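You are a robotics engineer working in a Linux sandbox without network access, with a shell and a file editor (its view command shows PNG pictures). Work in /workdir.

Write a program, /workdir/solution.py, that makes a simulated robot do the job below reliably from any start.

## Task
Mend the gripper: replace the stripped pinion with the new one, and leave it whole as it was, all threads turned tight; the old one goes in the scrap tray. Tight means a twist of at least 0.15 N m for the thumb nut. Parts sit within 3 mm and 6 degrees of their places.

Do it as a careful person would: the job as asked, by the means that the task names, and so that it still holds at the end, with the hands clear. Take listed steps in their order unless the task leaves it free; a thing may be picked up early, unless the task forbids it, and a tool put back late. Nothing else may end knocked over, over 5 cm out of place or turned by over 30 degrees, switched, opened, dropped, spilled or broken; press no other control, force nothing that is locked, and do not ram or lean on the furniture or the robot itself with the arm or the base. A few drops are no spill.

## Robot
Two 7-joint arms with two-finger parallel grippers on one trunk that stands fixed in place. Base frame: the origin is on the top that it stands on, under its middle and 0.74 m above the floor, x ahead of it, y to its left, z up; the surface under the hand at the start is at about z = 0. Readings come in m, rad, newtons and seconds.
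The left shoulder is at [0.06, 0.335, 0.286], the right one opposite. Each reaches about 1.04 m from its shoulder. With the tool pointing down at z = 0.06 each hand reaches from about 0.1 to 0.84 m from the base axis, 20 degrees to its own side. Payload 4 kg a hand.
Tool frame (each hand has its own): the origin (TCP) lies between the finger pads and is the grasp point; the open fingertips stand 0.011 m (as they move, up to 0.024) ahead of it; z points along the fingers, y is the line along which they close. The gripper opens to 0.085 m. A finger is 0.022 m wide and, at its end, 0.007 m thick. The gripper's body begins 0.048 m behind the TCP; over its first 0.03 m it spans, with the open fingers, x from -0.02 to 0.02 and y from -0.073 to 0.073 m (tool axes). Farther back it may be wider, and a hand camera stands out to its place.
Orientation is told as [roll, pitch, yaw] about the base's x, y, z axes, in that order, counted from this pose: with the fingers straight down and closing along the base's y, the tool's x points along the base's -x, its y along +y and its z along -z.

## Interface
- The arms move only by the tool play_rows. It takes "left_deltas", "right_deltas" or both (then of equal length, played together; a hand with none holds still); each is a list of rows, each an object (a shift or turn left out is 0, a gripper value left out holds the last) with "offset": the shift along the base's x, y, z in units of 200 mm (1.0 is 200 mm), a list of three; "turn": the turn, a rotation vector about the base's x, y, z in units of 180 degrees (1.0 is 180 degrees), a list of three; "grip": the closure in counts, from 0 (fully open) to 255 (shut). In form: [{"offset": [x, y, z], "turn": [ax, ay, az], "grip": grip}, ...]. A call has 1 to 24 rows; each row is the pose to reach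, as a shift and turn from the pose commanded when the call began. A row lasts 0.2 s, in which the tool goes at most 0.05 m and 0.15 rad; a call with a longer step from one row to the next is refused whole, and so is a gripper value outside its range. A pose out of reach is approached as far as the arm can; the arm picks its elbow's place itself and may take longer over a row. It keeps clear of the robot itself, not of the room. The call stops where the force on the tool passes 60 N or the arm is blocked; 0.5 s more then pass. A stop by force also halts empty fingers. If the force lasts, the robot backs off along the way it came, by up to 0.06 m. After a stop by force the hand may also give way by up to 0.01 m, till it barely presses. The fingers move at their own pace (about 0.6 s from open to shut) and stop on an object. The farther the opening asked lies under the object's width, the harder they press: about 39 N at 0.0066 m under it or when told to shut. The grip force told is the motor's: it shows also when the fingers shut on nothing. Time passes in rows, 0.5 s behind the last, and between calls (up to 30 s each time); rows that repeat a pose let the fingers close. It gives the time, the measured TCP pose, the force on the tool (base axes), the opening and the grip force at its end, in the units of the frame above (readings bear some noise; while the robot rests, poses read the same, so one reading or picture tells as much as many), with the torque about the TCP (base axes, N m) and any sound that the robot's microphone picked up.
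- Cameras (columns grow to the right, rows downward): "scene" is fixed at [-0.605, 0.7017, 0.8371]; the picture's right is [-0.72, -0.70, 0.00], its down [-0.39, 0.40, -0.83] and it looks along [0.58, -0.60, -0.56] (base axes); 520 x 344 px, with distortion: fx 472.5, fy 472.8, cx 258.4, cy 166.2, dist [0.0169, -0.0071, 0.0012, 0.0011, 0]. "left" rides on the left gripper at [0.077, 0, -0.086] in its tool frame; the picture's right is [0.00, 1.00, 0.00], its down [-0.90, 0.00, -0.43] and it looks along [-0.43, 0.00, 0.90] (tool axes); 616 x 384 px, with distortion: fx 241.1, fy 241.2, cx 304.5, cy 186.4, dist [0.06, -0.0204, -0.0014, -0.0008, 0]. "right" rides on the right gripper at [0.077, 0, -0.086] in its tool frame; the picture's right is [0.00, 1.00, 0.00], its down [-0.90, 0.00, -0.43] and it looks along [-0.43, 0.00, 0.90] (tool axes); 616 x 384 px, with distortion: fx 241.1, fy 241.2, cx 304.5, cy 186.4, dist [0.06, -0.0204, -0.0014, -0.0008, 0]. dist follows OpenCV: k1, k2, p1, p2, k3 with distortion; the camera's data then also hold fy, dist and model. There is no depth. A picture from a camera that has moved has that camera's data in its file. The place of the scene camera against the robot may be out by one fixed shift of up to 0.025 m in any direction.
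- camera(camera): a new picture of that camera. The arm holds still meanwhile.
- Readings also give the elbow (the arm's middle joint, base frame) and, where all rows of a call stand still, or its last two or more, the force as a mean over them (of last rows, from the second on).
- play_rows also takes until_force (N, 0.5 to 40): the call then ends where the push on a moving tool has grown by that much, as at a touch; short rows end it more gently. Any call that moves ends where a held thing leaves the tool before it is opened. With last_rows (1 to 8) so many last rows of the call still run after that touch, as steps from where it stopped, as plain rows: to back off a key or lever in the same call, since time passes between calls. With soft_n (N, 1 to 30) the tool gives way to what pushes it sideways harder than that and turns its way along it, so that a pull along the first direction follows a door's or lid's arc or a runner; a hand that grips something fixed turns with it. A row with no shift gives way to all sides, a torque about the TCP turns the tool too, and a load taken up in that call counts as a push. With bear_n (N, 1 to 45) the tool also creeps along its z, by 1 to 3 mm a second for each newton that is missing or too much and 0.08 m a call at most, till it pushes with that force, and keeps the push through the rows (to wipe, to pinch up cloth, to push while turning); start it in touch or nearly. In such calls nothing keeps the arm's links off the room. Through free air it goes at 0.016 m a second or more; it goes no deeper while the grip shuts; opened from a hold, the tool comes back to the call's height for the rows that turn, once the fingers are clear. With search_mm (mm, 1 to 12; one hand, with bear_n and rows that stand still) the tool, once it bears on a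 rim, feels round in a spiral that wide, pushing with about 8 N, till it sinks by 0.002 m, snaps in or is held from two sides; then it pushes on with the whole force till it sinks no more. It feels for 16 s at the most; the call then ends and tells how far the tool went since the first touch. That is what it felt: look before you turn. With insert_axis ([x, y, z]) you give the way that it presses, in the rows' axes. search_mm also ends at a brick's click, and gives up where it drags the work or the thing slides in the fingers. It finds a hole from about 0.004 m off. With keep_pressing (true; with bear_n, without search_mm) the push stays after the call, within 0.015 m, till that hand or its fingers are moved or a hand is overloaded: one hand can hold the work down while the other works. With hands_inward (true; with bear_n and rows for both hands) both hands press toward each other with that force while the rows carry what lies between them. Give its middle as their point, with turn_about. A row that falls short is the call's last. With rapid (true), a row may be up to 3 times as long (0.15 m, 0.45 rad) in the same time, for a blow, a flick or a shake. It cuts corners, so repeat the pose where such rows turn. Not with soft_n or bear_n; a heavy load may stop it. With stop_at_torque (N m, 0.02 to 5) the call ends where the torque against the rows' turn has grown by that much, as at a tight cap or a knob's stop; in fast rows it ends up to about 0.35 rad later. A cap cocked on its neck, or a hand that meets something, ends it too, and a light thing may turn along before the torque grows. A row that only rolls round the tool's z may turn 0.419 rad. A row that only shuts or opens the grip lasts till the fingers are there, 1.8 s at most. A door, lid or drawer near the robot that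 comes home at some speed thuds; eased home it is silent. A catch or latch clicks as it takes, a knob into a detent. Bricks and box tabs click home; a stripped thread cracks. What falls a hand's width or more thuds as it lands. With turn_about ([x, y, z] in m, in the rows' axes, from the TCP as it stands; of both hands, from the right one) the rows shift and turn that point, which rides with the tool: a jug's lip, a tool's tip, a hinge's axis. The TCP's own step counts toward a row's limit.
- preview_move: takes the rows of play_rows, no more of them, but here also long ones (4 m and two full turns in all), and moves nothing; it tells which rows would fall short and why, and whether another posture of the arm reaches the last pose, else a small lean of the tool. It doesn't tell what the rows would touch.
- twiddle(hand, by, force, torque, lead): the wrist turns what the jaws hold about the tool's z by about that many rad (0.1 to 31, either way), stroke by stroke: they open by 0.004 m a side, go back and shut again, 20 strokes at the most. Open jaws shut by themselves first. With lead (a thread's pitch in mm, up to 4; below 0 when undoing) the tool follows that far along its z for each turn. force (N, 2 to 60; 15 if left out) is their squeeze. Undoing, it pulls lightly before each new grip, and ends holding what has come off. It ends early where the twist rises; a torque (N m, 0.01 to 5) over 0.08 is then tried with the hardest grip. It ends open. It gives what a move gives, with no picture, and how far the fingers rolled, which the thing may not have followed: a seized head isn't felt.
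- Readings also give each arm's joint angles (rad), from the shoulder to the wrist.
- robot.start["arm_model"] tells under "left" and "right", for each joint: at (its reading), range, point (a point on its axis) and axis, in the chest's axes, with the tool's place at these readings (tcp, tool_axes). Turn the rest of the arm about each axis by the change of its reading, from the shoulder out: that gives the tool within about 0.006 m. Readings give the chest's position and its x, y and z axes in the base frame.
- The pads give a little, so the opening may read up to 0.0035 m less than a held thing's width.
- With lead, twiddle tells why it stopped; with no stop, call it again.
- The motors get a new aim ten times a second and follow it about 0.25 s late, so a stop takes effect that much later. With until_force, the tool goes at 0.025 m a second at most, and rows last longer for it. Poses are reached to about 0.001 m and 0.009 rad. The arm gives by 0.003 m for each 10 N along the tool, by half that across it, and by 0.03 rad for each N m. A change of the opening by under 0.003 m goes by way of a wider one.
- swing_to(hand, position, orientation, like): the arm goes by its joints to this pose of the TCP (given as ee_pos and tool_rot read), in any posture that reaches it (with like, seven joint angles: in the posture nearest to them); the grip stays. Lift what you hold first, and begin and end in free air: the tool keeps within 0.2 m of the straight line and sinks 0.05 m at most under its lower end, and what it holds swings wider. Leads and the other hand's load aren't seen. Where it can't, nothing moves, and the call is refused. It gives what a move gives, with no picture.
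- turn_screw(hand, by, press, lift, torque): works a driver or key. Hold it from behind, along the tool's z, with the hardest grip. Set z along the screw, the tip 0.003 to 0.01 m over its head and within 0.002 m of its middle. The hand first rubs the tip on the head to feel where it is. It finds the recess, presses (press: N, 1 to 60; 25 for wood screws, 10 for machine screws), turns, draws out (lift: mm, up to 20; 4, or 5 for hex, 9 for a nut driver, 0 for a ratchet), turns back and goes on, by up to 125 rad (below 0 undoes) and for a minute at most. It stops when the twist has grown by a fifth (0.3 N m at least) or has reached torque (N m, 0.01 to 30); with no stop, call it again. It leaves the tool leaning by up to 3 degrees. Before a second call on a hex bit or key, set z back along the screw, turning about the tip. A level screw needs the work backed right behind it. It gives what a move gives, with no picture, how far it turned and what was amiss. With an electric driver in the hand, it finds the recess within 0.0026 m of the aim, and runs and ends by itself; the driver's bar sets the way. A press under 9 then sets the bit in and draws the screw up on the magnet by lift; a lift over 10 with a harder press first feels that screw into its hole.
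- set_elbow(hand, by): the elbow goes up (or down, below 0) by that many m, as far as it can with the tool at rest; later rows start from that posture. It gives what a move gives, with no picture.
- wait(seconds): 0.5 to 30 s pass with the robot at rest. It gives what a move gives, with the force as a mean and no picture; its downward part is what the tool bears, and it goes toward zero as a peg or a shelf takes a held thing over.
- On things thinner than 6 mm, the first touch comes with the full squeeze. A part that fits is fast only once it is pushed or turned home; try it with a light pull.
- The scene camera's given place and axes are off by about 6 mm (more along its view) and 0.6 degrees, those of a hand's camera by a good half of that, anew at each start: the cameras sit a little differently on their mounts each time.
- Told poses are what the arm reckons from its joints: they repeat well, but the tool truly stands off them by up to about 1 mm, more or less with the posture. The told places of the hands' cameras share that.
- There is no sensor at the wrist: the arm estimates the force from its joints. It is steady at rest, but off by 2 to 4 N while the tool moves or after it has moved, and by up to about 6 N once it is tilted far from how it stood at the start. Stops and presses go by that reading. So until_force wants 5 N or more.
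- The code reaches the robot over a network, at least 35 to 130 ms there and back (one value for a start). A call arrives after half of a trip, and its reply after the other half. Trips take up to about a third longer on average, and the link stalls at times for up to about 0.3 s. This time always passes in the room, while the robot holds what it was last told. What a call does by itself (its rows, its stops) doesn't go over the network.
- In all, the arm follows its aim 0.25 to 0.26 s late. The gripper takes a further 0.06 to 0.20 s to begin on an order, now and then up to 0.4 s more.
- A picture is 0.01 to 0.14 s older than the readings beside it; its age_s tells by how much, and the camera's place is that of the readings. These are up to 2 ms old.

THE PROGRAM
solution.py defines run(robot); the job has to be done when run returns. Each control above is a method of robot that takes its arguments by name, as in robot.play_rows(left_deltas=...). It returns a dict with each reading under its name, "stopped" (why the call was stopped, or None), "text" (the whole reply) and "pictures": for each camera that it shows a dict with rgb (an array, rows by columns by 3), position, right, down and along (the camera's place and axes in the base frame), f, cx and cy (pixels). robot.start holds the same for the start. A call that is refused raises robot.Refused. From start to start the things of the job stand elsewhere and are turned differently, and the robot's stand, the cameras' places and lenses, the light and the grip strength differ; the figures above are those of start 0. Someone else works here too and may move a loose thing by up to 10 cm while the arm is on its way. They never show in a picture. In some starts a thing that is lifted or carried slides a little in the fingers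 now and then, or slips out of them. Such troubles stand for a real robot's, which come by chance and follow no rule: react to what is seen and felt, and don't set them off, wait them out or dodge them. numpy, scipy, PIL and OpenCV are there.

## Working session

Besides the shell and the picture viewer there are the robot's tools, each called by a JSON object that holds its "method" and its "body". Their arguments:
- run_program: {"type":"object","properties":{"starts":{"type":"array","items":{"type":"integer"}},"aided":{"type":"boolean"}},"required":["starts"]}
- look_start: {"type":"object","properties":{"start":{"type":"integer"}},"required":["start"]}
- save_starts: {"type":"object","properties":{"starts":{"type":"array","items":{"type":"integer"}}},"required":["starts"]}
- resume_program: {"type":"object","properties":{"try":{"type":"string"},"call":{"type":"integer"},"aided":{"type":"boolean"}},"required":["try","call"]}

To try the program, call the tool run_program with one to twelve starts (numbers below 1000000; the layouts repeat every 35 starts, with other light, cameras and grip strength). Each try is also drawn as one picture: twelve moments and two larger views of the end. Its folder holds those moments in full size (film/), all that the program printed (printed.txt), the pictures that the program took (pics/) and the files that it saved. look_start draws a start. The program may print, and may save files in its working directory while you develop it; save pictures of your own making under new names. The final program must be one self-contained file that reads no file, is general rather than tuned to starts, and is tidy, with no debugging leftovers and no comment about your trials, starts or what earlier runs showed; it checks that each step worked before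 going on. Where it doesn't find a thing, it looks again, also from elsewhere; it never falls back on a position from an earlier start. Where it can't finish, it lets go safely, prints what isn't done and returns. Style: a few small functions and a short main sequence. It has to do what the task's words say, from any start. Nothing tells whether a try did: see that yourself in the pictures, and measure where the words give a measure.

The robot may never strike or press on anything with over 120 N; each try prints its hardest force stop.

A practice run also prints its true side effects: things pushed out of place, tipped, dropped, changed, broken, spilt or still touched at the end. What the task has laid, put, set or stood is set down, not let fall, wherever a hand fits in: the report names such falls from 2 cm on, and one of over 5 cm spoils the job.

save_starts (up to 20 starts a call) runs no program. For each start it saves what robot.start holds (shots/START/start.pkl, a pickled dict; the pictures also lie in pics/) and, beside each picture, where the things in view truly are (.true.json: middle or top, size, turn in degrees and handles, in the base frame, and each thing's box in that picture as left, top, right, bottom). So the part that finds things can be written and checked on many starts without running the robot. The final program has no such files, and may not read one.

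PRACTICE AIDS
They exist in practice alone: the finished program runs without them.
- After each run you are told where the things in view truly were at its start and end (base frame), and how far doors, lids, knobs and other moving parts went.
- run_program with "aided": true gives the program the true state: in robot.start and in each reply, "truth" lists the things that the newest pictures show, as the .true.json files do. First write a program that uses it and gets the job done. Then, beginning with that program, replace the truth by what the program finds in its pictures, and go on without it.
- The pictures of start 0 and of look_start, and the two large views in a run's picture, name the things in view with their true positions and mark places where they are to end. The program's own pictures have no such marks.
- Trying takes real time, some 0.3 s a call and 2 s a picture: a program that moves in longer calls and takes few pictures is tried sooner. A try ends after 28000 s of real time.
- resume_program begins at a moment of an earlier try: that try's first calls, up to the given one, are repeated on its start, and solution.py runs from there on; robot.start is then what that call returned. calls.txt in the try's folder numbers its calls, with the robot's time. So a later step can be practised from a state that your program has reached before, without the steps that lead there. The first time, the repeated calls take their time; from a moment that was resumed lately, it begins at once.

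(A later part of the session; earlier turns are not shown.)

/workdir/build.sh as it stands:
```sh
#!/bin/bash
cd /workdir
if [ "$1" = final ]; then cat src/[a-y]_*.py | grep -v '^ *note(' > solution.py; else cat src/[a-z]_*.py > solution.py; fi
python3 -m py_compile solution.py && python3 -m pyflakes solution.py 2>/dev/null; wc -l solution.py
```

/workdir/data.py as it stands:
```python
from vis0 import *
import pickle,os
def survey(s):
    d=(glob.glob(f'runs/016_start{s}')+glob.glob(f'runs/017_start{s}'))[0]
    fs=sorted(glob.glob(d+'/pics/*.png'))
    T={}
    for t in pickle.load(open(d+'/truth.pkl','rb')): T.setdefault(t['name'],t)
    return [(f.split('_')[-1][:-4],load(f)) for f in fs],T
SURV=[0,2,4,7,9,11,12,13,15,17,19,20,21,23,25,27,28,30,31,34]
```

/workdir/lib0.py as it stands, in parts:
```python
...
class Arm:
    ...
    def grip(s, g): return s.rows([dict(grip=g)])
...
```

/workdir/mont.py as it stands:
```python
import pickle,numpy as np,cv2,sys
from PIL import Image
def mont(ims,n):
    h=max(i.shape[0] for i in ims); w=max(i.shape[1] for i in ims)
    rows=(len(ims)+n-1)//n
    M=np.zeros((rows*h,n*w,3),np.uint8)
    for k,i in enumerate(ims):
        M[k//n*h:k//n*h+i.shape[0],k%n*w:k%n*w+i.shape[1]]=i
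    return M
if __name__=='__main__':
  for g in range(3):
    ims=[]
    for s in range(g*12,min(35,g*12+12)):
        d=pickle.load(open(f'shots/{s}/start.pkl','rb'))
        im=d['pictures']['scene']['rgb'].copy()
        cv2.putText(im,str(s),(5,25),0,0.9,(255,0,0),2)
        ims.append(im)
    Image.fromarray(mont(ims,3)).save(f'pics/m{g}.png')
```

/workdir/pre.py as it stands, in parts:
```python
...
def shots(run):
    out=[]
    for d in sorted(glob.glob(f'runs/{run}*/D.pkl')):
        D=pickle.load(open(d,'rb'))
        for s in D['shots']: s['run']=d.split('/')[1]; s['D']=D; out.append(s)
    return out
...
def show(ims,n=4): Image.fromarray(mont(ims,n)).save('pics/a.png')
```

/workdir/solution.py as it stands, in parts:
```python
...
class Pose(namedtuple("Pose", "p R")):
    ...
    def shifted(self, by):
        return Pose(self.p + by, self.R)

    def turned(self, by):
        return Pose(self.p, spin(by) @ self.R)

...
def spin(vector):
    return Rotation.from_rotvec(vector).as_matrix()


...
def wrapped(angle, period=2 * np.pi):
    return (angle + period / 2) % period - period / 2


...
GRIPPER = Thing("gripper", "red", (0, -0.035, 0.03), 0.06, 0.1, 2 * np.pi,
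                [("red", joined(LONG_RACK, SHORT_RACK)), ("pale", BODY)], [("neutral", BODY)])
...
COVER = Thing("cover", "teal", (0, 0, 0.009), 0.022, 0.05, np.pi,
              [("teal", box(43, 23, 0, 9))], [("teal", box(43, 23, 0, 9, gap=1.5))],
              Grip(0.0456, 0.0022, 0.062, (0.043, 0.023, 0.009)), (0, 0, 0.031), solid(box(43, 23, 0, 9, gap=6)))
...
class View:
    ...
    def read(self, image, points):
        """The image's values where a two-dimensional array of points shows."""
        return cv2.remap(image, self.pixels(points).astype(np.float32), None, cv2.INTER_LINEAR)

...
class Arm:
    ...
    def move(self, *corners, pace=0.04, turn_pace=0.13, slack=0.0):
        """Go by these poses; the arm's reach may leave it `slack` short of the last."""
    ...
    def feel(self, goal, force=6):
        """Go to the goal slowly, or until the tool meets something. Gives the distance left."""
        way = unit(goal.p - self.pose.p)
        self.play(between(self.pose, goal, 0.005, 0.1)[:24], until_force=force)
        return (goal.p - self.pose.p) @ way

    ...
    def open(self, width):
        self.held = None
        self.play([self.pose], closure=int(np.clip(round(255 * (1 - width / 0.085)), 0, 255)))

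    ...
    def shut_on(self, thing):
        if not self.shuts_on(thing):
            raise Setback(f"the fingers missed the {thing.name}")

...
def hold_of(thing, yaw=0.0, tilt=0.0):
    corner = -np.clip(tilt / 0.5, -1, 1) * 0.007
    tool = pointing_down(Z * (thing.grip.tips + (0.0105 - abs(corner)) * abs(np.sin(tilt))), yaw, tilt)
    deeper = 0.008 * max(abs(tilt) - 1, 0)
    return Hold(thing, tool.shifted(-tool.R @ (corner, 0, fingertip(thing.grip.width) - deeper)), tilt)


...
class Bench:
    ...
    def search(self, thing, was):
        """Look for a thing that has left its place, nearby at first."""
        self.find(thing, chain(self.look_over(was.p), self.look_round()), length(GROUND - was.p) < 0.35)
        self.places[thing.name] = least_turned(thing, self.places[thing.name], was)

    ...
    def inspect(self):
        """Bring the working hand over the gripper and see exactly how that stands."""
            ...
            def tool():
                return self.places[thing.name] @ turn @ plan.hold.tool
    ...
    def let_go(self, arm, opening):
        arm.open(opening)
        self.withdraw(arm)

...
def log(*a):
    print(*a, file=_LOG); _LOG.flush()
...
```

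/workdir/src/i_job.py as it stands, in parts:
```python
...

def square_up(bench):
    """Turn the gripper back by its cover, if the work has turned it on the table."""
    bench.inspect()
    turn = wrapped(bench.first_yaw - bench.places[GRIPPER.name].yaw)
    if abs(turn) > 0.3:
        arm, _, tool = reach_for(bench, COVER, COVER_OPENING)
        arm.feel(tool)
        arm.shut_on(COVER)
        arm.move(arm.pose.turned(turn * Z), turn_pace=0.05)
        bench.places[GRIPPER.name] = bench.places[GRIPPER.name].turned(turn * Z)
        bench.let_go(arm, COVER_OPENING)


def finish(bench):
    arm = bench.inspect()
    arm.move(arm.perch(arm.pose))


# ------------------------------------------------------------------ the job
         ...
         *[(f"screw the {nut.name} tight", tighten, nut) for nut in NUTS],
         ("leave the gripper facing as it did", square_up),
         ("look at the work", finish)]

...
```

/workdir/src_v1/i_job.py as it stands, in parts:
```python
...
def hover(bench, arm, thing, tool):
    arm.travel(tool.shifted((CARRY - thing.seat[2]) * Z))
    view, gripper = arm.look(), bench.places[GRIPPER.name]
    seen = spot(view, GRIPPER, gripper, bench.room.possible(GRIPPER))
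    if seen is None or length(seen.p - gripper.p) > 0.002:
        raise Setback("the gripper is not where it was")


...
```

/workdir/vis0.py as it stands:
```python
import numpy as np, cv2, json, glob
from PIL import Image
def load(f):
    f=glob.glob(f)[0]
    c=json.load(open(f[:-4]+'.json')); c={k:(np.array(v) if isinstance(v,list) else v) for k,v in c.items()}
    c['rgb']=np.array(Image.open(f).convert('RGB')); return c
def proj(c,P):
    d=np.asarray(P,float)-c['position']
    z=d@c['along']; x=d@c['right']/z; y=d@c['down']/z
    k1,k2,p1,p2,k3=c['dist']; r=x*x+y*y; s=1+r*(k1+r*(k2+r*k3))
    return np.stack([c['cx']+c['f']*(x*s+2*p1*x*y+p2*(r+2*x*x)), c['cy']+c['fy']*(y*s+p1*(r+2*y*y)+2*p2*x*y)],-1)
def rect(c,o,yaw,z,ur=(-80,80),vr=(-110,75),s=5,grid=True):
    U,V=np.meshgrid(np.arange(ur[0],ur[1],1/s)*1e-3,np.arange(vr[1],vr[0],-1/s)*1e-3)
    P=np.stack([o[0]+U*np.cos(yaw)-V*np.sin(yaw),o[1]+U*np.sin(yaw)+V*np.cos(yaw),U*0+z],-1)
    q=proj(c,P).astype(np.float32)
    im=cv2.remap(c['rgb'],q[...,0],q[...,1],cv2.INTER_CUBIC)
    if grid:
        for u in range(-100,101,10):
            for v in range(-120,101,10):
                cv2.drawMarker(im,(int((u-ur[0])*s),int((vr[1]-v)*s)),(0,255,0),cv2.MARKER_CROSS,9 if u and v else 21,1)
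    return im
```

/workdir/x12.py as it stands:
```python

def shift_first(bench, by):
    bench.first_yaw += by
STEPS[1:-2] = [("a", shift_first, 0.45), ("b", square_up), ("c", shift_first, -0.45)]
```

```bash
cd /workdir && cp final_v9.py solution.py; sed -n '/==== a/,$p' runs/058_start732/log.txt | sed -E "s/(short|long|window|new|scrap|stripped|thumb)[^]]*\] y-?[0-9]+//g; s/ +/ /g; s/F\[.*q /q /" | cut -c1-190 | head -90
```

```text
==== a t=24.1 cpu=11 fitter=left
==== b t=24.1 cpu=11 fitter=left
 #15 t38.8 swing r p[0.2911, -0.1766, 0.4202] r[0.0, -0.004, -2.546] w0.0853 g0 q [0. 1.7 0. ] e0.71 
 #16 t40.8 swing l p[0.3209, 0.3095, 0.3698] r[-0.002, -0.005, -2.066] w0.0853 g0 q [ 0.1 1.5 -1.3] e0.70 
 #18 t42.9 play_ l p[0.3204, 0.3092, 0.1146] r[-0.005, -0.004, -2.068] w0.0853 g0 q [-0.3 0.6 -0.8] e0.69 
 #19 pic left gripper [0.344, 0.335, 0.025] y-119 
 spot gripper [0.3365 0.3376 0. ] -> [0.3388 0.3383 0. ] -118.8
 #21 t44.0 play_ l p[0.3233, 0.309, 0.1151] r[-0.002, 0.004, -2.075] w0.0853 g0 q [-0.3 0.6 -0.8] e0.69 
 #22 pic left gripper [0.344, 0.335, 0.025] y-119 
 spot gripper [0.3388 0.3383 0. ] -> [0.3384 0.3388 0. ] -118.7
 #23 t45.5 play_ l p[0.3234, 0.3092, 0.1151] r[0.0, 0.002, -2.073] w0.0524 g0 q [-0.3 0.6 -0.8] e0.69 
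 #25 t46.4 play_ l p[0.338, 0.3387, 0.0942] r[-0.001, 0.0, -2.073] w0.0524 g0 q [-0.4 0.5 -0.6] e0.68 
 #26 pic left gripper [0.344, 0.335, 0.025] y-119 
 #27 t49.0 play_ l {'until_force': 6} p[0.3385, 0.3379, 0.0547] r[0.002, 0.002, -2.075] w0.0528 g1 q [-0.5 0.4 -0.5] e0.66 
 #28 t50.4 play_ l p[0.3385, 0.3384, 0.0556] r[0.005, 0.002, -2.077] w0.0456 g32 q [-0.5 0.4 -0.5] e0.66 
 #29 t53.0 play_ l p[0.3389, 0.3379, 0.0554] r[0.007, 0.004, -1.63] w0.046 g32 q [-0.7 0.4 -0.8] e0.66 
 #30 t54.0 play_ l p[0.3361, 0.3379, 0.0546] r[0.002, 0.002, -1.625] w0.0512 g0 q [-0.7 0.4 -0.8] e0.66 
 #31 t55.2 play_ l p[0.3379, 0.3383, 0.1077] r[0.004, 0.004, -1.62] w0.0516 g0 q [-0.4 0.6 -1. ] e0.68 
==== c t=55.2 cpu=12 fitter=left
==== leave the gripper facing as it did t=55.2 cpu=12 fitter=left
 #33 t56.0 play_ l p[0.337, 0.306, 0.1154] r[0.0, -0.002, -1.618] w0.0516 g0 q [-0.4 0.6 -1.1] e0.68 
 #34 pic left gripper [0.348, 0.305, 0.085] y-93 T1 T1 T1 T1 T1 T1 T1 
 spot gripper [0.3384 0.3388 0. ] -> None
 #36 t62.9 play_ l p[0.3383, 0.3384, 0.1252] r[-0.003, -0.004, 1.644] w0.0516 g0 q [-0. 0.6 1.6] e0.70 
 #37 pic left gripper [0.329, 0.339, 0.095] y94 T1 T1 T1 T1 T1 T1 T1 
 #38 t65.4 play_ l p[0.3383, 0.3388, 0.1249] r[-0.002, -0.004, -3.14] w0.0516 g0 q [-0.2 0.6 0.2] e0.69 
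 #39 t66.3 play_ l p[0.3385, 0.3389, 0.125] r[-0.002, -0.004, 3.14] w0.0516 g0 q [-0.2 0.6 0.2] e0.69 
 #40 pic left gripper [0.338, 0.329, 0.094] y-180 T1 T1 T1 T1 T1 T1 T1 
 #41 t68.8 play_ l p[0.3393, 0.3387, 0.1269] r[-0.003, -0.002, -1.639] w0.0516 g0 q [-0.4 0.7 -1. ] e0.69 
 #42 t69.6 play_ l p[0.3379, 0.3388, 0.1247] r[0.003, 0.002, -1.642] w0.0516 g0 q [-0.4 0.6 -1. ] e0.69 
 #43 pic left gripper [0.35, 0.337, 0.025] y-98 
 #45 t72.7 play_ l p[0.3388, 0.3063, 0.1152] r[0.002, 0.003, -1.709] w0.0516 g0 q [-0.4 0.6 -1.1] e0.68 
 #46 pic left gripper [0.35, 0.337, 0.025] y-98 
 spot gripper [0.3438 0.3386 0. ] -> [0.3437 0.3384 0. ] -98.2
 #48 t73.9 play_ l p[0.3387, 0.3062, 0.115] r[0.002, 0.0, -1.716] w0.0516 g0 q [-0.4 0.6 -1.1] e0.68 
 #49 pic left gripper [0.35, 0.337, 0.025] y-98 
 spot gripper [0.3437 0.3384 0. ] -> [0.3433 0.3385 0. ] -98.2
 #50 t74.9 play_ l p[0.3387, 0.3062, 0.115] r[0.002, 0.0, -1.716] w0.0516 g0 q [-0.4 0.6 -1.1] e0.68 
 #52 t75.9 play_ l p[0.3432, 0.3387, 0.094] r[0.002, 0.0, -1.716] w0.0516 g0 q [-0.5 0.5 -0.8] e0.67 
 #53 pic left gripper [0.35, 0.337, 0.025] y-98 
 #54 t78.6 play_ l {'until_force': 6} p[0.3431, 0.3388, 0.0548] r[0.003, 0.0, -1.716] w0.0516 g0 q [-0.7 0.4 -0.7] e0.66 {'stopped': "stopped in row 8 (left hand): the force on the tool chan
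 #55 t80.3 play_ l p[0.3431, 0.3383, 0.0558] r[0.003, 0.002, -1.716] w0.0456 g32 q [-0.7 0.4 -0.7] e0.66 
 #56 t82.5 play_ l p[0.3438, 0.3389, 0.0557] r[0.003, 0.002, -2.06] w0.046 g32 q [-0.6 0.4 -0.5] e0.66 
 #57 t83.5 play_ l p[0.3425, 0.3388, 0.0548] r[-0.004, 0.002, -2.065] w0.0512 g0 q [-0.6 0.4 -0.5] e0.66 
 #58 t84.7 play_ l p[0.3429, 0.3388, 0.1089] r[-0.002, 0.0, -2.068] w0.0516 g0 q [-0.3 0.6 -0.6] e0.68 
==== look at the work t=84.7 cpu=16 fitter=left
 #60 t85.5 play_ l p[0.3273, 0.3092, 0.1131] r[-0.002, 0.003, -2.068] w0.0516 g0 q [-0.3 0.6 -0.8] e0.69 
 #61 pic left gripper [0.337, 0.305, 0.083] y-118 T1 T1 T1 T1 T1 T1 T1 
 spot gripper [0.3433 0.3385 0. ] -> None
 #63 t91.6 play_ l p[0.3434, 0.3379, 0.1238] r[0.003, 0.0, 1.642] w0.0516 g0 q [-0. 0.6 1.6] e0.69 
 #64 pic left gripper [0.334, 0.338, 0.094] y95 T1 T1 T1 T1 T1 T1 T1 
 #65 t94.2 play_ l p[0.3431, 0.3387, 0.1243] r[0.002, -0.005, 3.14] w0.0512 g0 q [-0.2 0.6 0.2] e0.69 
 #66 t94.9 play_ l p[0.3435, 0.3387, 0.1246] r[0.002, -0.004, 3.136] w0.0516 g0 q [-0.2 0.6 0.2] e0.69 
 #67 pic left gripper [0.344, 0.329, 0.094] y180 T2 T2 T2 T2 T2 T2 T2 
 #68 t97.5 play_ l p[0.3434, 0.3378, 0.1243] r[0.002, -0.002, -1.635] w0.0512 g0 q [-0.4 0.6 -1.1] e0.69 
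 #69 t98.2 play_ l p[0.3432, 0.3382, 0.1249] r[0.002, -0.002, -1.639] w0.0512 g0 q [-0.4 0.6 -1.1] e0.69 
 #70 pic left gripper [0.354, 0.338, 0.094] y-94 T2 T2 T2 T2 T2 T2 T2 
 #72 t106.3 play_ l p[0.3432, 0.338, 0.28] r[-0.005, 0.001, 1.64] w0.0516 g0 q [0.1 1.2 1.5] e0.71 
 #73 pic left gripper [0.334, 0.337, 0.249] y94 T2 T2 T2 T2 T2 T2 T2 
 #74 t108.8 play_ l p[0.3434, 0.3382, 0.2793] r[0.0, -0.003, -3.138] w0.0516 g0 q [ 0. 1.2 -0. ] e0.71 
 #75 t109.6 play_ l p[0.3434, 0.3382, 0.2798] r[0.0, -0.004, 3.142] w0.0516 g0 q [ 0. 1.2 -0. ] e0.71 
 #76 pic left gripper [0.344, 0.328, 0.249] y-180 T2 T2 T2 T2 T2 T2 T2 
 #77 t112.1 play_ l p[0.3433, 0.3386, 0.2797] r[-0.003, 0.003, -1.643] w0.0516 g0 q [ 0. 1.2 -1.5] e0.71 
 #78 t112.9 play_ l p[0.3432, 0.3385, 0.2802] r[-0.004, 0.003, -1.648] w0.0516 g0 q [ 0. 1.2 -1.5] e0.71 
 #79 pic left gripper [0.354, 0.338, 0.249] y-94 T2 T2 T2 T2 T2 T2 T2 
 #80 t120.4 play_ l p[0.3436, 0.3379, 0.3719] r[0.0, 0.004, -1.648] w0.0516 g0 q [ 0.1 1.5 -1.6] e0.70 {'heard': 'thud'}
 #81 t125.7 swing l p[0.1962, 0.1629, 0.4198] r[0.0, 0.006, 2.242] w0.0516 g0 q [0. 1.7 0. ] e0.69 
 #82 pic left gripper [0.354, 0.338, 0.025] y-94 
 #83 pic scene gripper [0.354, 0.338, 0.025] y-94 
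 #84 t133.4 swing l p[0.3455, 0.3056, 0.3695] r[0.0, 0.0, -1.646] w0.0516 g0 q [ 0.1 1.5 -1.7] e0.70 
 #86 t135.5 play_ l p[0.3456, 0.305, 0.1147] r[-0.001, 0.0, -1.646] w0.0516 g0 q [-0.5 0.6 -1. ] e0.68 
 #87 pic left gripper [0.354, 0.338, 0.025] y-94 
 spot gripper [0.3481 0.3379 0. ] -> [0.347 0.3389 0. ] -94.0
 #88 t137.8 play_ l p[0.3455, 0.3054, 0.3703] r[0.003, -0.002, -1.646] w0.0516 g0 q [ 0.1 1.5 -1.7] e0.70 
end 137.8 cpu 28.770576687
```

```bash
cd /workdir && cat > t.py <<'EOF'
from pre import *
ims=[]
for s in shots('058_start732'):
    if s['n'] in (26,34,53,61,73,79):
        im=cv2.resize((255*(s['pic']['rgb'][40:340,170:450]/255.)**0.7).astype(np.uint8),None,fx=1.6,fy=1.6,interpolation=cv2.INTER_CUBIC); cv2.putText(im,str(s['n']),(5,20),0,0.7,(255,255,0),2); ims.append(im)
show(ims,3)
EOF
python3 t.py; grep -E "#(2[7-9]|3[0-3]|5[4-8]) " runs/058_start732/log.txt | cut -c1-330; for s in 730 1055 1057; do grep -E "w0.0(4[56]|5[01])" runs/058_start$s/log.txt | head -4 | cut -c1-150; done
```

```text
  #27 t49.0 play_ l {'until_force': 6} p[0.3385, 0.3379, 0.0547] r[0.002, 0.002, -2.075] w0.0528 g1 F[1.1, -1.0, 1.8] Mz-0.11 q [-0.5  0.4 -0.5] e0.66 
  #28 t50.4 play_ l  p[0.3385, 0.3384, 0.0556] r[0.005, 0.002, -2.077] w0.0456 g32 F[-0.2, 0.2, 5.7] Mz-0.24 q [-0.5  0.4 -0.5] e0.66 
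  #29 t53.0 play_ l  p[0.3389, 0.3379, 0.0554] r[0.007, 0.004, -1.63] w0.046 g32 F[1.3, -0.5, 2.7] Mz-0.67 q [-0.7  0.4 -0.8] e0.66 
  #30 t54.0 play_ l  p[0.3361, 0.3379, 0.0546] r[0.002, 0.002, -1.625] w0.0512 g0 F[-1.7, -1.0, 0.5] Mz-0.28 q [-0.7  0.4 -0.8] e0.66 
  #31 t55.2 play_ l  p[0.3379, 0.3383, 0.1077] r[0.004, 0.004, -1.62] w0.0516 g0 F[2.1, -1.2, -6.3] Mz-0.08 q [-0.4  0.6 -1. ] e0.68 
  #33 t56.0 play_ l  p[0.337, 0.306, 0.1154] r[0.0, -0.002, -1.618] w0.0516 g0 F[1.4, -1.4, -6.7] Mz0.07 q [-0.4  0.6 -1.1] e0.68 
  #54 t78.6 play_ l {'until_force': 6} p[0.3431, 0.3388, 0.0548] r[0.003, 0.0, -1.716] w0.0516 g0 F[2.7, -0.6, 0.0] Mz0.1 q [-0.7  0.4 -0.7] e0.66 {'stopped': "stopped in row 8 (left hand): the force on the tool changed by as much as was asked; the commanded pose now lies on the row's line, as far along as the tool got", 'stoppe
  #55 t80.3 play_ l  p[0.3431, 0.3383, 0.0558] r[0.003, 0.002, -1.716] w0.0456 g32 F[2.2, 0.3, 1.5] Mz-0.05 q [-0.7  0.4 -0.7] e0.66 
  #56 t82.5 play_ l  p[0.3438, 0.3389, 0.0557] r[0.003, 0.002, -2.06] w0.046 g32 F[3.0, -0.5, 2.1] Mz0.53 q [-0.6  0.4 -0.5] e0.66 
  #57 t83.5 play_ l  p[0.3425, 0.3388, 0.0548] r[-0.004, 0.002, -2.065] w0.0512 g0 F[-0.6, 1.5, -0.8] Mz0.11 q [-0.6  0.4 -0.5] e0.66 
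  #58 t84.7 play_ l  p[0.3429, 0.3388, 0.1089] r[-0.002, 0.0, -2.068] w0.0516 g0 F[0.9, 0.7, -7.6] Mz0.01 q [-0.3  0.6 -0.6] e0.68 
  #25 t52.2 play_ r  p[0.0613, 0.1255, 0.1151] r[-0.004, 0.004, -1.286] w0.0519 g0 F[-0.7, -1.2, -0.6] Mz0.11 q [ 0.5  0.9 -0.2] e0.61 
  #27 t53.0 play_ r  p[0.0521, 0.157, 0.0941] r[0.0, -0.005, -1.288] w0.0519 g0 F[0.7, -1.2, 0.2] Mz0.01 q [ 0.6  0.9 -0.2] e0.59 
  #30 t56.8 play_ r  p[0.0515, 0.1577, 0.0563] r[0.002, 0.003, -1.285] w0.0456 g29 F[0.3, -1.3, 6.5] Mz0.01 q [ 0.6  0.8 -0.2] e0.57 
  #31 t59.3 play_ r  p[0.0524, 0.158, 0.0559] r[0.0, 0.005, -0.834] w0.046 g29 F[0.9, -2.0, 5.4] Mz-0.56 q [0.7 0.9 0.1] e0.56 
  #31 t55.1 play_ l  p[0.1712, -0.1394, 0.0559] r[0.007, 0.0, 2.005] w0.0456 g29 F[-3.5, 0.2, 6.3] Mz-0.02 q [ 0.2  0.7 -0.4] e0.60 
  #32 t57.6 play_ l  p[0.1713, -0.1394, 0.0556] r[0.002, 0.002, 2.443] w0.0461 g29 F[-1.1, -1.0, 4.1] Mz-0.61 q [ 0.1  0.7 -0.7] e0.60 
  #46 t67.7 play_ l  p[0.1712, -0.1394, 0.0554] r[0.0, 0.002, 2.426] w0.0456 g29 F[0.2, -3.4, 2.7] Mz-0.15 q [ 0.1  0.7 -0.7] e0.60 
  #47 t70.1 play_ l  p[0.1712, -0.138, 0.0555] r[-0.002, -0.003, 2.023] w0.0461 g28 F[-2.1, 1.0, 4.6] Mz-0.08 q [ 0.2  0.7 -0.4] e0.60 
  #25 t50.9 play_ r  p[0.1608, 0.1175, 0.1156] r[0.002, 0.001, -1.817] w0.0518 g0 F[-1.1, 0.5, 0.5] Mz0.07 q [ 0.2  0.8 -0.2] e0.64 
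  #27 t51.8 play_ r  p[0.1683, 0.1491, 0.0934] r[0.002, 0.0, -1.817] w0.0518 g0 F[-0.1, -0.4, 1.2] Mz-0.11 q [ 0.2  0.8 -0.2] e0.61 
  #30 t55.8 play_ r  p[0.1688, 0.1496, 0.0557] r[-0.002, 0.003, -1.817] w0.0457 g40 F[-2.1, 1.4, 3.1] Mz-0.02 q [ 0.2  0.7 -0.2] e0.59 
  #31 t58.4 play_ r  p[0.1697, 0.1488, 0.0556] r[0.0, 0.002, -1.374] w0.0457 g40 F[0.4, -1.8, 4.2] Mz-0.65 q [0.4 0.8 0.1] e0.59 
```

View /workdir/pics/a.png

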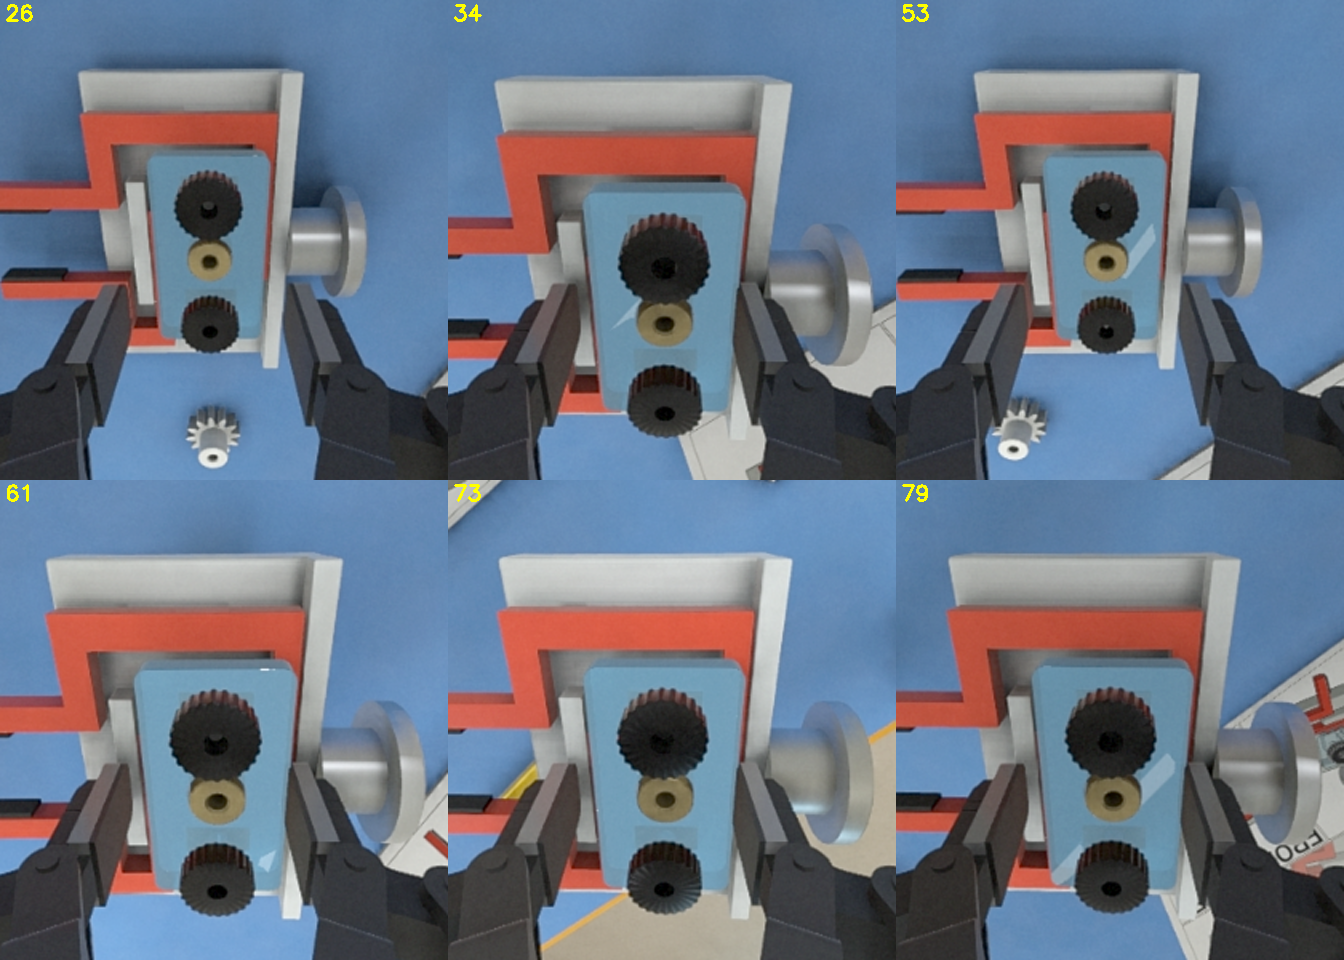

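```bash
cd /workdir && python3 - <<'EOF'
import glob,re,numpy as np
out=[]
for f in sorted(glob.glob('runs/0[2-5]*/log.txt')):
    if '058_' in f: continue
    L=[l for l in open(f)]
    for i,l in enumerate(L):
        if l.startswith('==== screw the first'):
            prev=[x for x in L[max(0,i-6):i] if ' play' in x and ' w0.' in x][-3:]
            if len(prev)<3: continue
            P=[np.array(eval(re.search(r' p(\[.*?\])',x).group(1))) for x in prev]; F=[eval(re.search(r' F(\[.*?\])',x).group(1)) for x in prev]
            pic=next((x for x in L[i:i+8] if ' pic ' in x),''); c=re.search(r'window c(\[.*?\]) y(-?\d+)( T\S+)?',pic)
            out.append((f.split('/')[1], 1000*np.linalg.norm((P[1]-P[0])[:2]), F[1][2], F[2][2], c and eval(c.group(1))[2], c and c.group(3)))
print(len(out)); A=np.array([o[1:4] for o in out]); print(np.percentile(A,[0,10,50,90,100],axis=0).round(1))
import collections; print(collections.Counter((o[4],o[5]) for o in out))
for o in sorted(out,key=lambda o:-o[1])[:5]: print(o)
EOF
python3 - <<'EOF'
s=open('/workdir/src_v9/i_job.py').read()
s=s.replace('''def finish(bench):
''','''def square_up(bench):
    """Turn the gripper back if the work has turned it, by an end of the cover: at its neck a finger could jam."""
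    arm = bench.inspect()
    place = bench.places[GRIPPER.name]
    turn = wrapped(bench.first_yaw - place.yaw)
    if abs(turn) > 0.4:
        hold = hold_of(COVER, bench.end).tool.shifted(np.add(COVER.seat, 0.032 * spin(bench.end * Z) @ X))
        arm.open(COVER.grip.opening)
        bench.hover(arm, place @ hold, 0.04)
        arm.feel(place @ hold)
        arm.shut_on(COVER)
        bench.places[GRIPPER.name] = place.turned(turn * Z)
        arm.move(place.turned(turn * Z) @ hold, turn_pace=0.05)
        bench.let_go(arm, COVER.grip.opening)


def finish(bench):
''')
s=s.replace('''         ("look at the work", finish)]''','''         ("leave the gripper facing as it did", square_up),
         ("look at the work", finish)]''')
open('/workdir/src/i_job.py','w').write(s)
EOF
cd /workdir; cat src/[a-z]_*.py x12.py > solution.py
```

```text
68
[[ 0.  -2.8 -3.4]
 [ 0.  -1.6 -2.3]
 [ 0.1 -0.  -0.5]
 [ 0.5  1.3  1. ]
 [ 1.6  2.5  2.2]]
Counter({(0.036, None): 68})
('029_start14', np.float64(1.6155494421403522), -1.0, -1.3, 0.036, None)
('053_start732', np.float64(1.4317821063276015), -2.8, -2.0, 0.036, None)
('053_start728', np.float64(1.140175425099125), 0.3, -1.6, 0.036, None)
('031_start24', np.float64(0.9486832980504971), -0.8, 2.2, 0.036, None)
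('025_start1', np.float64(0.8485281374238813), 0.3, 0.4, 0.036, None)
```

{"method": "run_program", "body": {"starts": [732,1057,730,1055,1060,1052], "aided": true}}

```text
start 732: the program ran to its end; ended at 68 s after 44 calls; force stops 0; side effects: none; picture: runs/059_start732/film.png
truly, at the start (base frame, m): gripper body middle [0.344, 0.335, 0.025], turned -119.0 degrees; short rack finger middle [0.282, 0.347, 0.025], turned -119.0 degrees; long rack finger middle [0.317, 0.372, 0.025], turned -119.0 degrees; new pinion middle [0.267, 0.208, 0.012], turned 157.0 degrees; window cover middle [0.339, 0.338, 0.036], turned -119.0 degrees; thumb nut middle [0.352, 0.362, 0.047], turned -119.0 degrees; thumb nut middle [0.326, 0.315, 0.047], turned -119.0 degrees; stripped pinion middle [0.339, 0.338, 0.032], turned -119.0 degrees; scrap tray top [0.451, 0.549, 0.004], turned -129.0 degrees; scrap tray middle [0.451, 0.549, 0.015], turned -129.0 degrees; leaflet middle [0.565, 0.184, 0.133], turned -141.0 degrees; hex key set middle [0.186, -0.314, 0.014], turned 70.0 degrees
truly, at the end (base frame, m): gripper body middle [0.345, 0.335, 0.025], turned -117.0 degrees; short rack finger middle [0.282, 0.345, 0.025], turned -117.0 degrees; long rack finger middle [0.317, 0.371, 0.025], turned -117.0 degrees; new pinion middle [0.267, 0.208, 0.012], turned 157.0 degrees; window cover middle [0.339, 0.338, 0.036], turned -117.0 degrees; thumb nut middle [0.351, 0.362, 0.047], turned -117.0 degrees; thumb nut middle [0.327, 0.313, 0.047], turned -117.0 degrees; stripped pinion middle [0.339, 0.337, 0.032], turned -117.0 degrees; scrap tray top [0.451, 0.549, 0.004], turned -129.0 degrees; leaflet middle [0.565, 0.184, 0.133], turned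 -141.0 degrees; hex key set middle [0.186, -0.314, 0.014], turned 70.0 degrees
The gripper is mended.
t 68.2 cpu 12

start 1057: the program ran to its end; ended at 73 s after 46 calls; force stops 0; side effects: none; picture: runs/059_start1057/film.png
truly, at the start (base frame, m): gripper body middle [0.163, 0.151, 0.025], turned 76.0 degrees; short rack finger middle [0.227, 0.155, 0.025], turned 76.0 degrees; long rack finger middle [0.198, 0.122, 0.025], turned 76.0 degrees; new pinion middle [0.174, 0.506, 0.012], turned 147.0 degrees; window cover middle [0.169, 0.149, 0.036], turned 76.0 degrees; thumb nut middle [0.163, 0.123, 0.047], turned 76.0 degrees; thumb nut middle [0.176, 0.176, 0.047], turned 76.0 degrees; stripped pinion middle [0.169, 0.149, 0.032], turned 76.0 degrees; scrap tray top [0.243, -0.083, 0.004], turned 61.0 degrees; scrap tray middle [0.243, -0.083, 0.015], turned 61.0 degrees
truly, at the end (base frame, m): gripper body middle [0.163, 0.152, 0.025], turned 78.0 degrees; short rack finger middle [0.227, 0.158, 0.025], turned 78.0 degrees; long rack finger middle [0.199, 0.124, 0.025], turned 78.0 degrees; new pinion middle [0.174, 0.506, 0.012], turned 147.0 degrees; window cover middle [0.169, 0.15, 0.036], turned 78.0 degrees; thumb nut middle [0.164, 0.124, 0.047], turned 78.0 degrees; thumb nut middle [0.175, 0.177, 0.047], turned 78.0 degrees; stripped pinion middle [0.169, 0.15, 0.032], turned 78.0 degrees; scrap tray top [0.243, -0.083, 0.004], turned 61.0 degrees; scrap tray middle [0.243, -0.083, 0.015], turned 61.0 degrees; leaflet middle [-0.146, 0.273, 0.133], turned 91.0 degrees
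The gripper is mended.
t 72.6 cpu 11

start 730: the program ran to its end; ended at 75 s after 46 calls; force stops 0; side effects: none; picture: runs/059_start730/film.png
truly, at the start (base frame, m): gripper body middle [0.046, 0.155, 0.025], turned 107.0 degrees; short rack finger middle [0.099, 0.191, 0.025], turned 107.0 degrees; long rack finger middle [0.091, 0.148, 0.025], turned 107.0 degrees; new pinion middle [-0.091, 0.082, 0.012], turned -5.0 degrees; window cover middle [0.052, 0.157, 0.036], turned 107.0 degrees; thumb nut middle [0.06, 0.131, 0.047], turned 107.0 degrees; thumb nut middle [0.044, 0.183, 0.047], turned 107.0 degrees; stripped pinion middle [0.052, 0.157, 0.032], turned 107.0 degrees; scrap tray top [0.018, -0.143, 0.004], turned 111.0 degrees
truly, at the end (base frame, m): gripper body middle [0.046, 0.156, 0.025], turned 108.0 degrees; short rack finger middle [0.097, 0.193, 0.025], turned 108.0 degrees; long rack finger middle [0.091, 0.15, 0.025], turned 108.0 degrees; new pinion middle [-0.091, 0.082, 0.012], turned -5.0 degrees; window cover middle [0.052, 0.158, 0.036], turned 108.0 degrees; thumb nut middle [0.06, 0.132, 0.047], turned 108.0 degrees; thumb nut middle [0.043, 0.184, 0.047], turned 108.0 degrees; stripped pinion middle [0.052, 0.158, 0.032], turned 108.0 degrees; scrap tray top [0.018, -0.143, 0.004], turned 111.0 degrees
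The gripper is mended.
t 75.0 cpu 13

start 1055: the program ran to its end; ended at 72 s after 47 calls; force stops 0; side effects: none; picture: runs/059_start1055/film.png
truly, at the start (base frame, m): gripper body middle [0.177, -0.136, 0.025], turned -65.0 degrees; short rack finger middle [0.13, -0.18, 0.025], turned -65.0 degrees; long rack finger middle [0.131, -0.136, 0.025], turned -65.0 degrees; new pinion middle [0.214, 0.087, 0.012], turned 137.0 degrees; window cover middle [0.171, -0.139, 0.036], turned -65.0 degrees; thumb nut middle [0.159, -0.114, 0.047], turned -65.0 degrees; thumb nut middle [0.182, -0.163, 0.047], turned -65.0 degrees; stripped pinion middle [0.171, -0.139, 0.032], turned -65.0 degrees; scrap tray top [0.029, 0.147, 0.004], turned -118.0 degrees; hex key set middle [0.504, -0.54, 0.014], turned 115.0 degrees; leaflet middle [0.386, -0.018, 0.133], turned -91.0 degrees
truly, at the end (base frame, m): gripper body middle [0.177, -0.136, 0.025], turned -64.0 degrees; short rack finger middle [0.131, -0.181, 0.025], turned -64.0 degrees; long rack finger middle [0.131, -0.137, 0.025], turned -64.0 degrees; new pinion middle [0.214, 0.087, 0.012], turned 137.0 degrees; window cover middle [0.171, -0.139, 0.036], turned -64.0 degrees; thumb nut middle [0.159, -0.115, 0.047], turned -64.0 degrees; thumb nut middle [0.183, -0.163, 0.047], turned -64.0 degrees; stripped pinion middle [0.171, -0.139, 0.032], turned -64.0 degrees; scrap tray top [0.029, 0.147, 0.004], turned -118.0 degrees; leaflet middle [0.386, -0.018, 0.133], turned -91.0 degrees
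The gripper is mended.
t 72.1 cpu 10

start 1060: the program ran to its end; ended at 84 s after 47 calls; force stops 0; side effects: none; picture: runs/059_start1060/film.png
truly, at the start (base frame, m): gripper body middle [0.177, -0.011, 0.025], turned -66.0 degrees; short rack finger middle [0.13, -0.053, 0.025], turned -66.0 degrees; long rack finger middle [0.132, -0.01, 0.025], turned -66.0 degrees; new pinion middle [0.113, -0.167, 0.012], turned 75.0 degrees; window cover middle [0.171, -0.013, 0.036], turned -66.0 degrees; thumb nut middle [0.161, 0.011, 0.047], turned -66.0 degrees; thumb nut middle [0.182, -0.038, 0.047], turned -66.0 degrees; stripped pinion middle [0.171, -0.013, 0.032], turned -66.0 degrees; scrap tray top [0.185, 0.182, 0.004], turned -119.0 degrees; leaflet middle [0.421, -0.112, 0.133], turned -87.0 degrees; scrap tray middle [0.185, 0.182, 0.015], turned -119.0 degrees; calculator middle [0.483, 0.45, 0.01], turned -98.0 degrees
truly, at the end (base frame, m): gripper body middle [0.178, -0.012, 0.025], turned -65.0 degrees; short rack finger middle [0.131, -0.055, 0.025], turned -65.0 degrees; long rack finger middle [0.132, -0.011, 0.025], turned -65.0 degrees; new pinion middle [0.113, -0.167, 0.012], turned 75.0 degrees; window cover middle [0.172, -0.014, 0.036], turned -65.0 degrees; thumb nut middle [0.161, 0.01, 0.047], turned -65.0 degrees; thumb nut middle [0.183, -0.039, 0.047], turned -65.0 degrees; stripped pinion middle [0.172, -0.014, 0.032], turned -65.0 degrees; scrap tray top [0.185, 0.182, 0.004], turned -119.0 degrees; leaflet middle [0.421, -0.112, 0.133], turned -87.0 degrees; scrap tray middle [0.185, 0.182, 0.015], turned -119.0 degrees
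The gripper is mended.
t 83.8 cpu 12

start 1052: the program ran to its end; ended at 68 s after 45 calls; force stops 0; side effects: none; picture: runs/059_start1052/film.png
truly, at the start (base frame, m): gripper body middle [0.279, 0.457, 0.025], turned -179.0 degrees; short rack finger middle [0.259, 0.518, 0.025], turned -179.0 degrees; long rack finger middle [0.298, 0.499, 0.025], turned -179.0 degrees; new pinion middle [0.267, 0.247, 0.012], turned -9.0 degrees; window cover middle [0.279, 0.464, 0.036], turned -179.0 degrees; thumb nut middle [0.306, 0.464, 0.047], turned -179.0 degrees; thumb nut middle [0.252, 0.463, 0.047], turned -179.0 degrees; stripped pinion middle [0.279, 0.464, 0.032], turned -179.0 degrees; scrap tray top [0.601, 0.442, 0.004], turned -103.0 degrees; leaflet middle [0.459, 0.094, 0.133], turned -144.0 degrees; scrap tray middle [0.601, 0.442, 0.015], turned -103.0 degrees
truly, at the end (base frame, m): gripper body middle [0.28, 0.457, 0.025], turned -177.0 degrees; short rack finger middle [0.258, 0.517, 0.025], turned -178.0 degrees; long rack finger middle [0.297, 0.499, 0.025], turned -178.0 degrees; new pinion middle [0.267, 0.247, 0.012], turned -9.0 degrees; window cover middle [0.279, 0.464, 0.036], turned -177.0 degrees; thumb nut middle [0.306, 0.465, 0.047], turned -177.0 degrees; thumb nut middle [0.252, 0.462, 0.047], turned -177.0 degrees; stripped pinion middle [0.279, 0.464, 0.032], turned -177.0 degrees; hex key set middle [0.186, -0.314, 0.014], turned 70.0 degrees
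The gripper is mended.
t 67.7 cpu 8
```

```bash
cd /workdir && ./build.sh final && python3 chk.py; diff -r src src_v9; rm -rf src_v10; cp -r src src_v10; cp solution.py final_v10.py; md5sum solution.py
```

```text
1825 solution.py
long find_leaflet 28
long push_plan 24
unused def run
[] ':]))\n            return\n    print("The gripper is mended.")\n'
diff -r src/h_bench.py src_v9/h_bench.py
13c13
<         self.fitter = self.end = self.first_yaw = None
---
>         self.fitter = self.end = None
45d44
<         self.first_yaw = self.places[GRIPPER.name].yaw
diff -r src/i_job.py src_v9/i_job.py
264,279d263
< def square_up(bench):
<     """Turn the gripper back if the work has turned it, by an end of the cover: at its neck a finger could jam."""
<     arm = bench.inspect()
<     place = bench.places[GRIPPER.name]
<     turn = wrapped(bench.first_yaw - place.yaw)
<     if abs(turn) > 0.4:
<         hold = hold_of(COVER, bench.end).tool.shifted(np.add(COVER.seat, 0.032 * spin(bench.end * Z) @ X))
<         arm.open(COVER.grip.opening)
<         bench.hover(arm, place @ hold, 0.04)
<         arm.feel(place @ hold)
<         arm.shut_on(COVER)
<         bench.places[GRIPPER.name] = place.turned(turn * Z)
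<         arm.move(place.turned(turn * Z) @ hold, turn_pace=0.05)
<         bench.let_go(arm, COVER.grip.opening)
< 
< 
294d277
<          ("leave the gripper facing as it did", square_up),
08ef52b7b419c8b0bbd3ff6b824fadfc  solution.py
```

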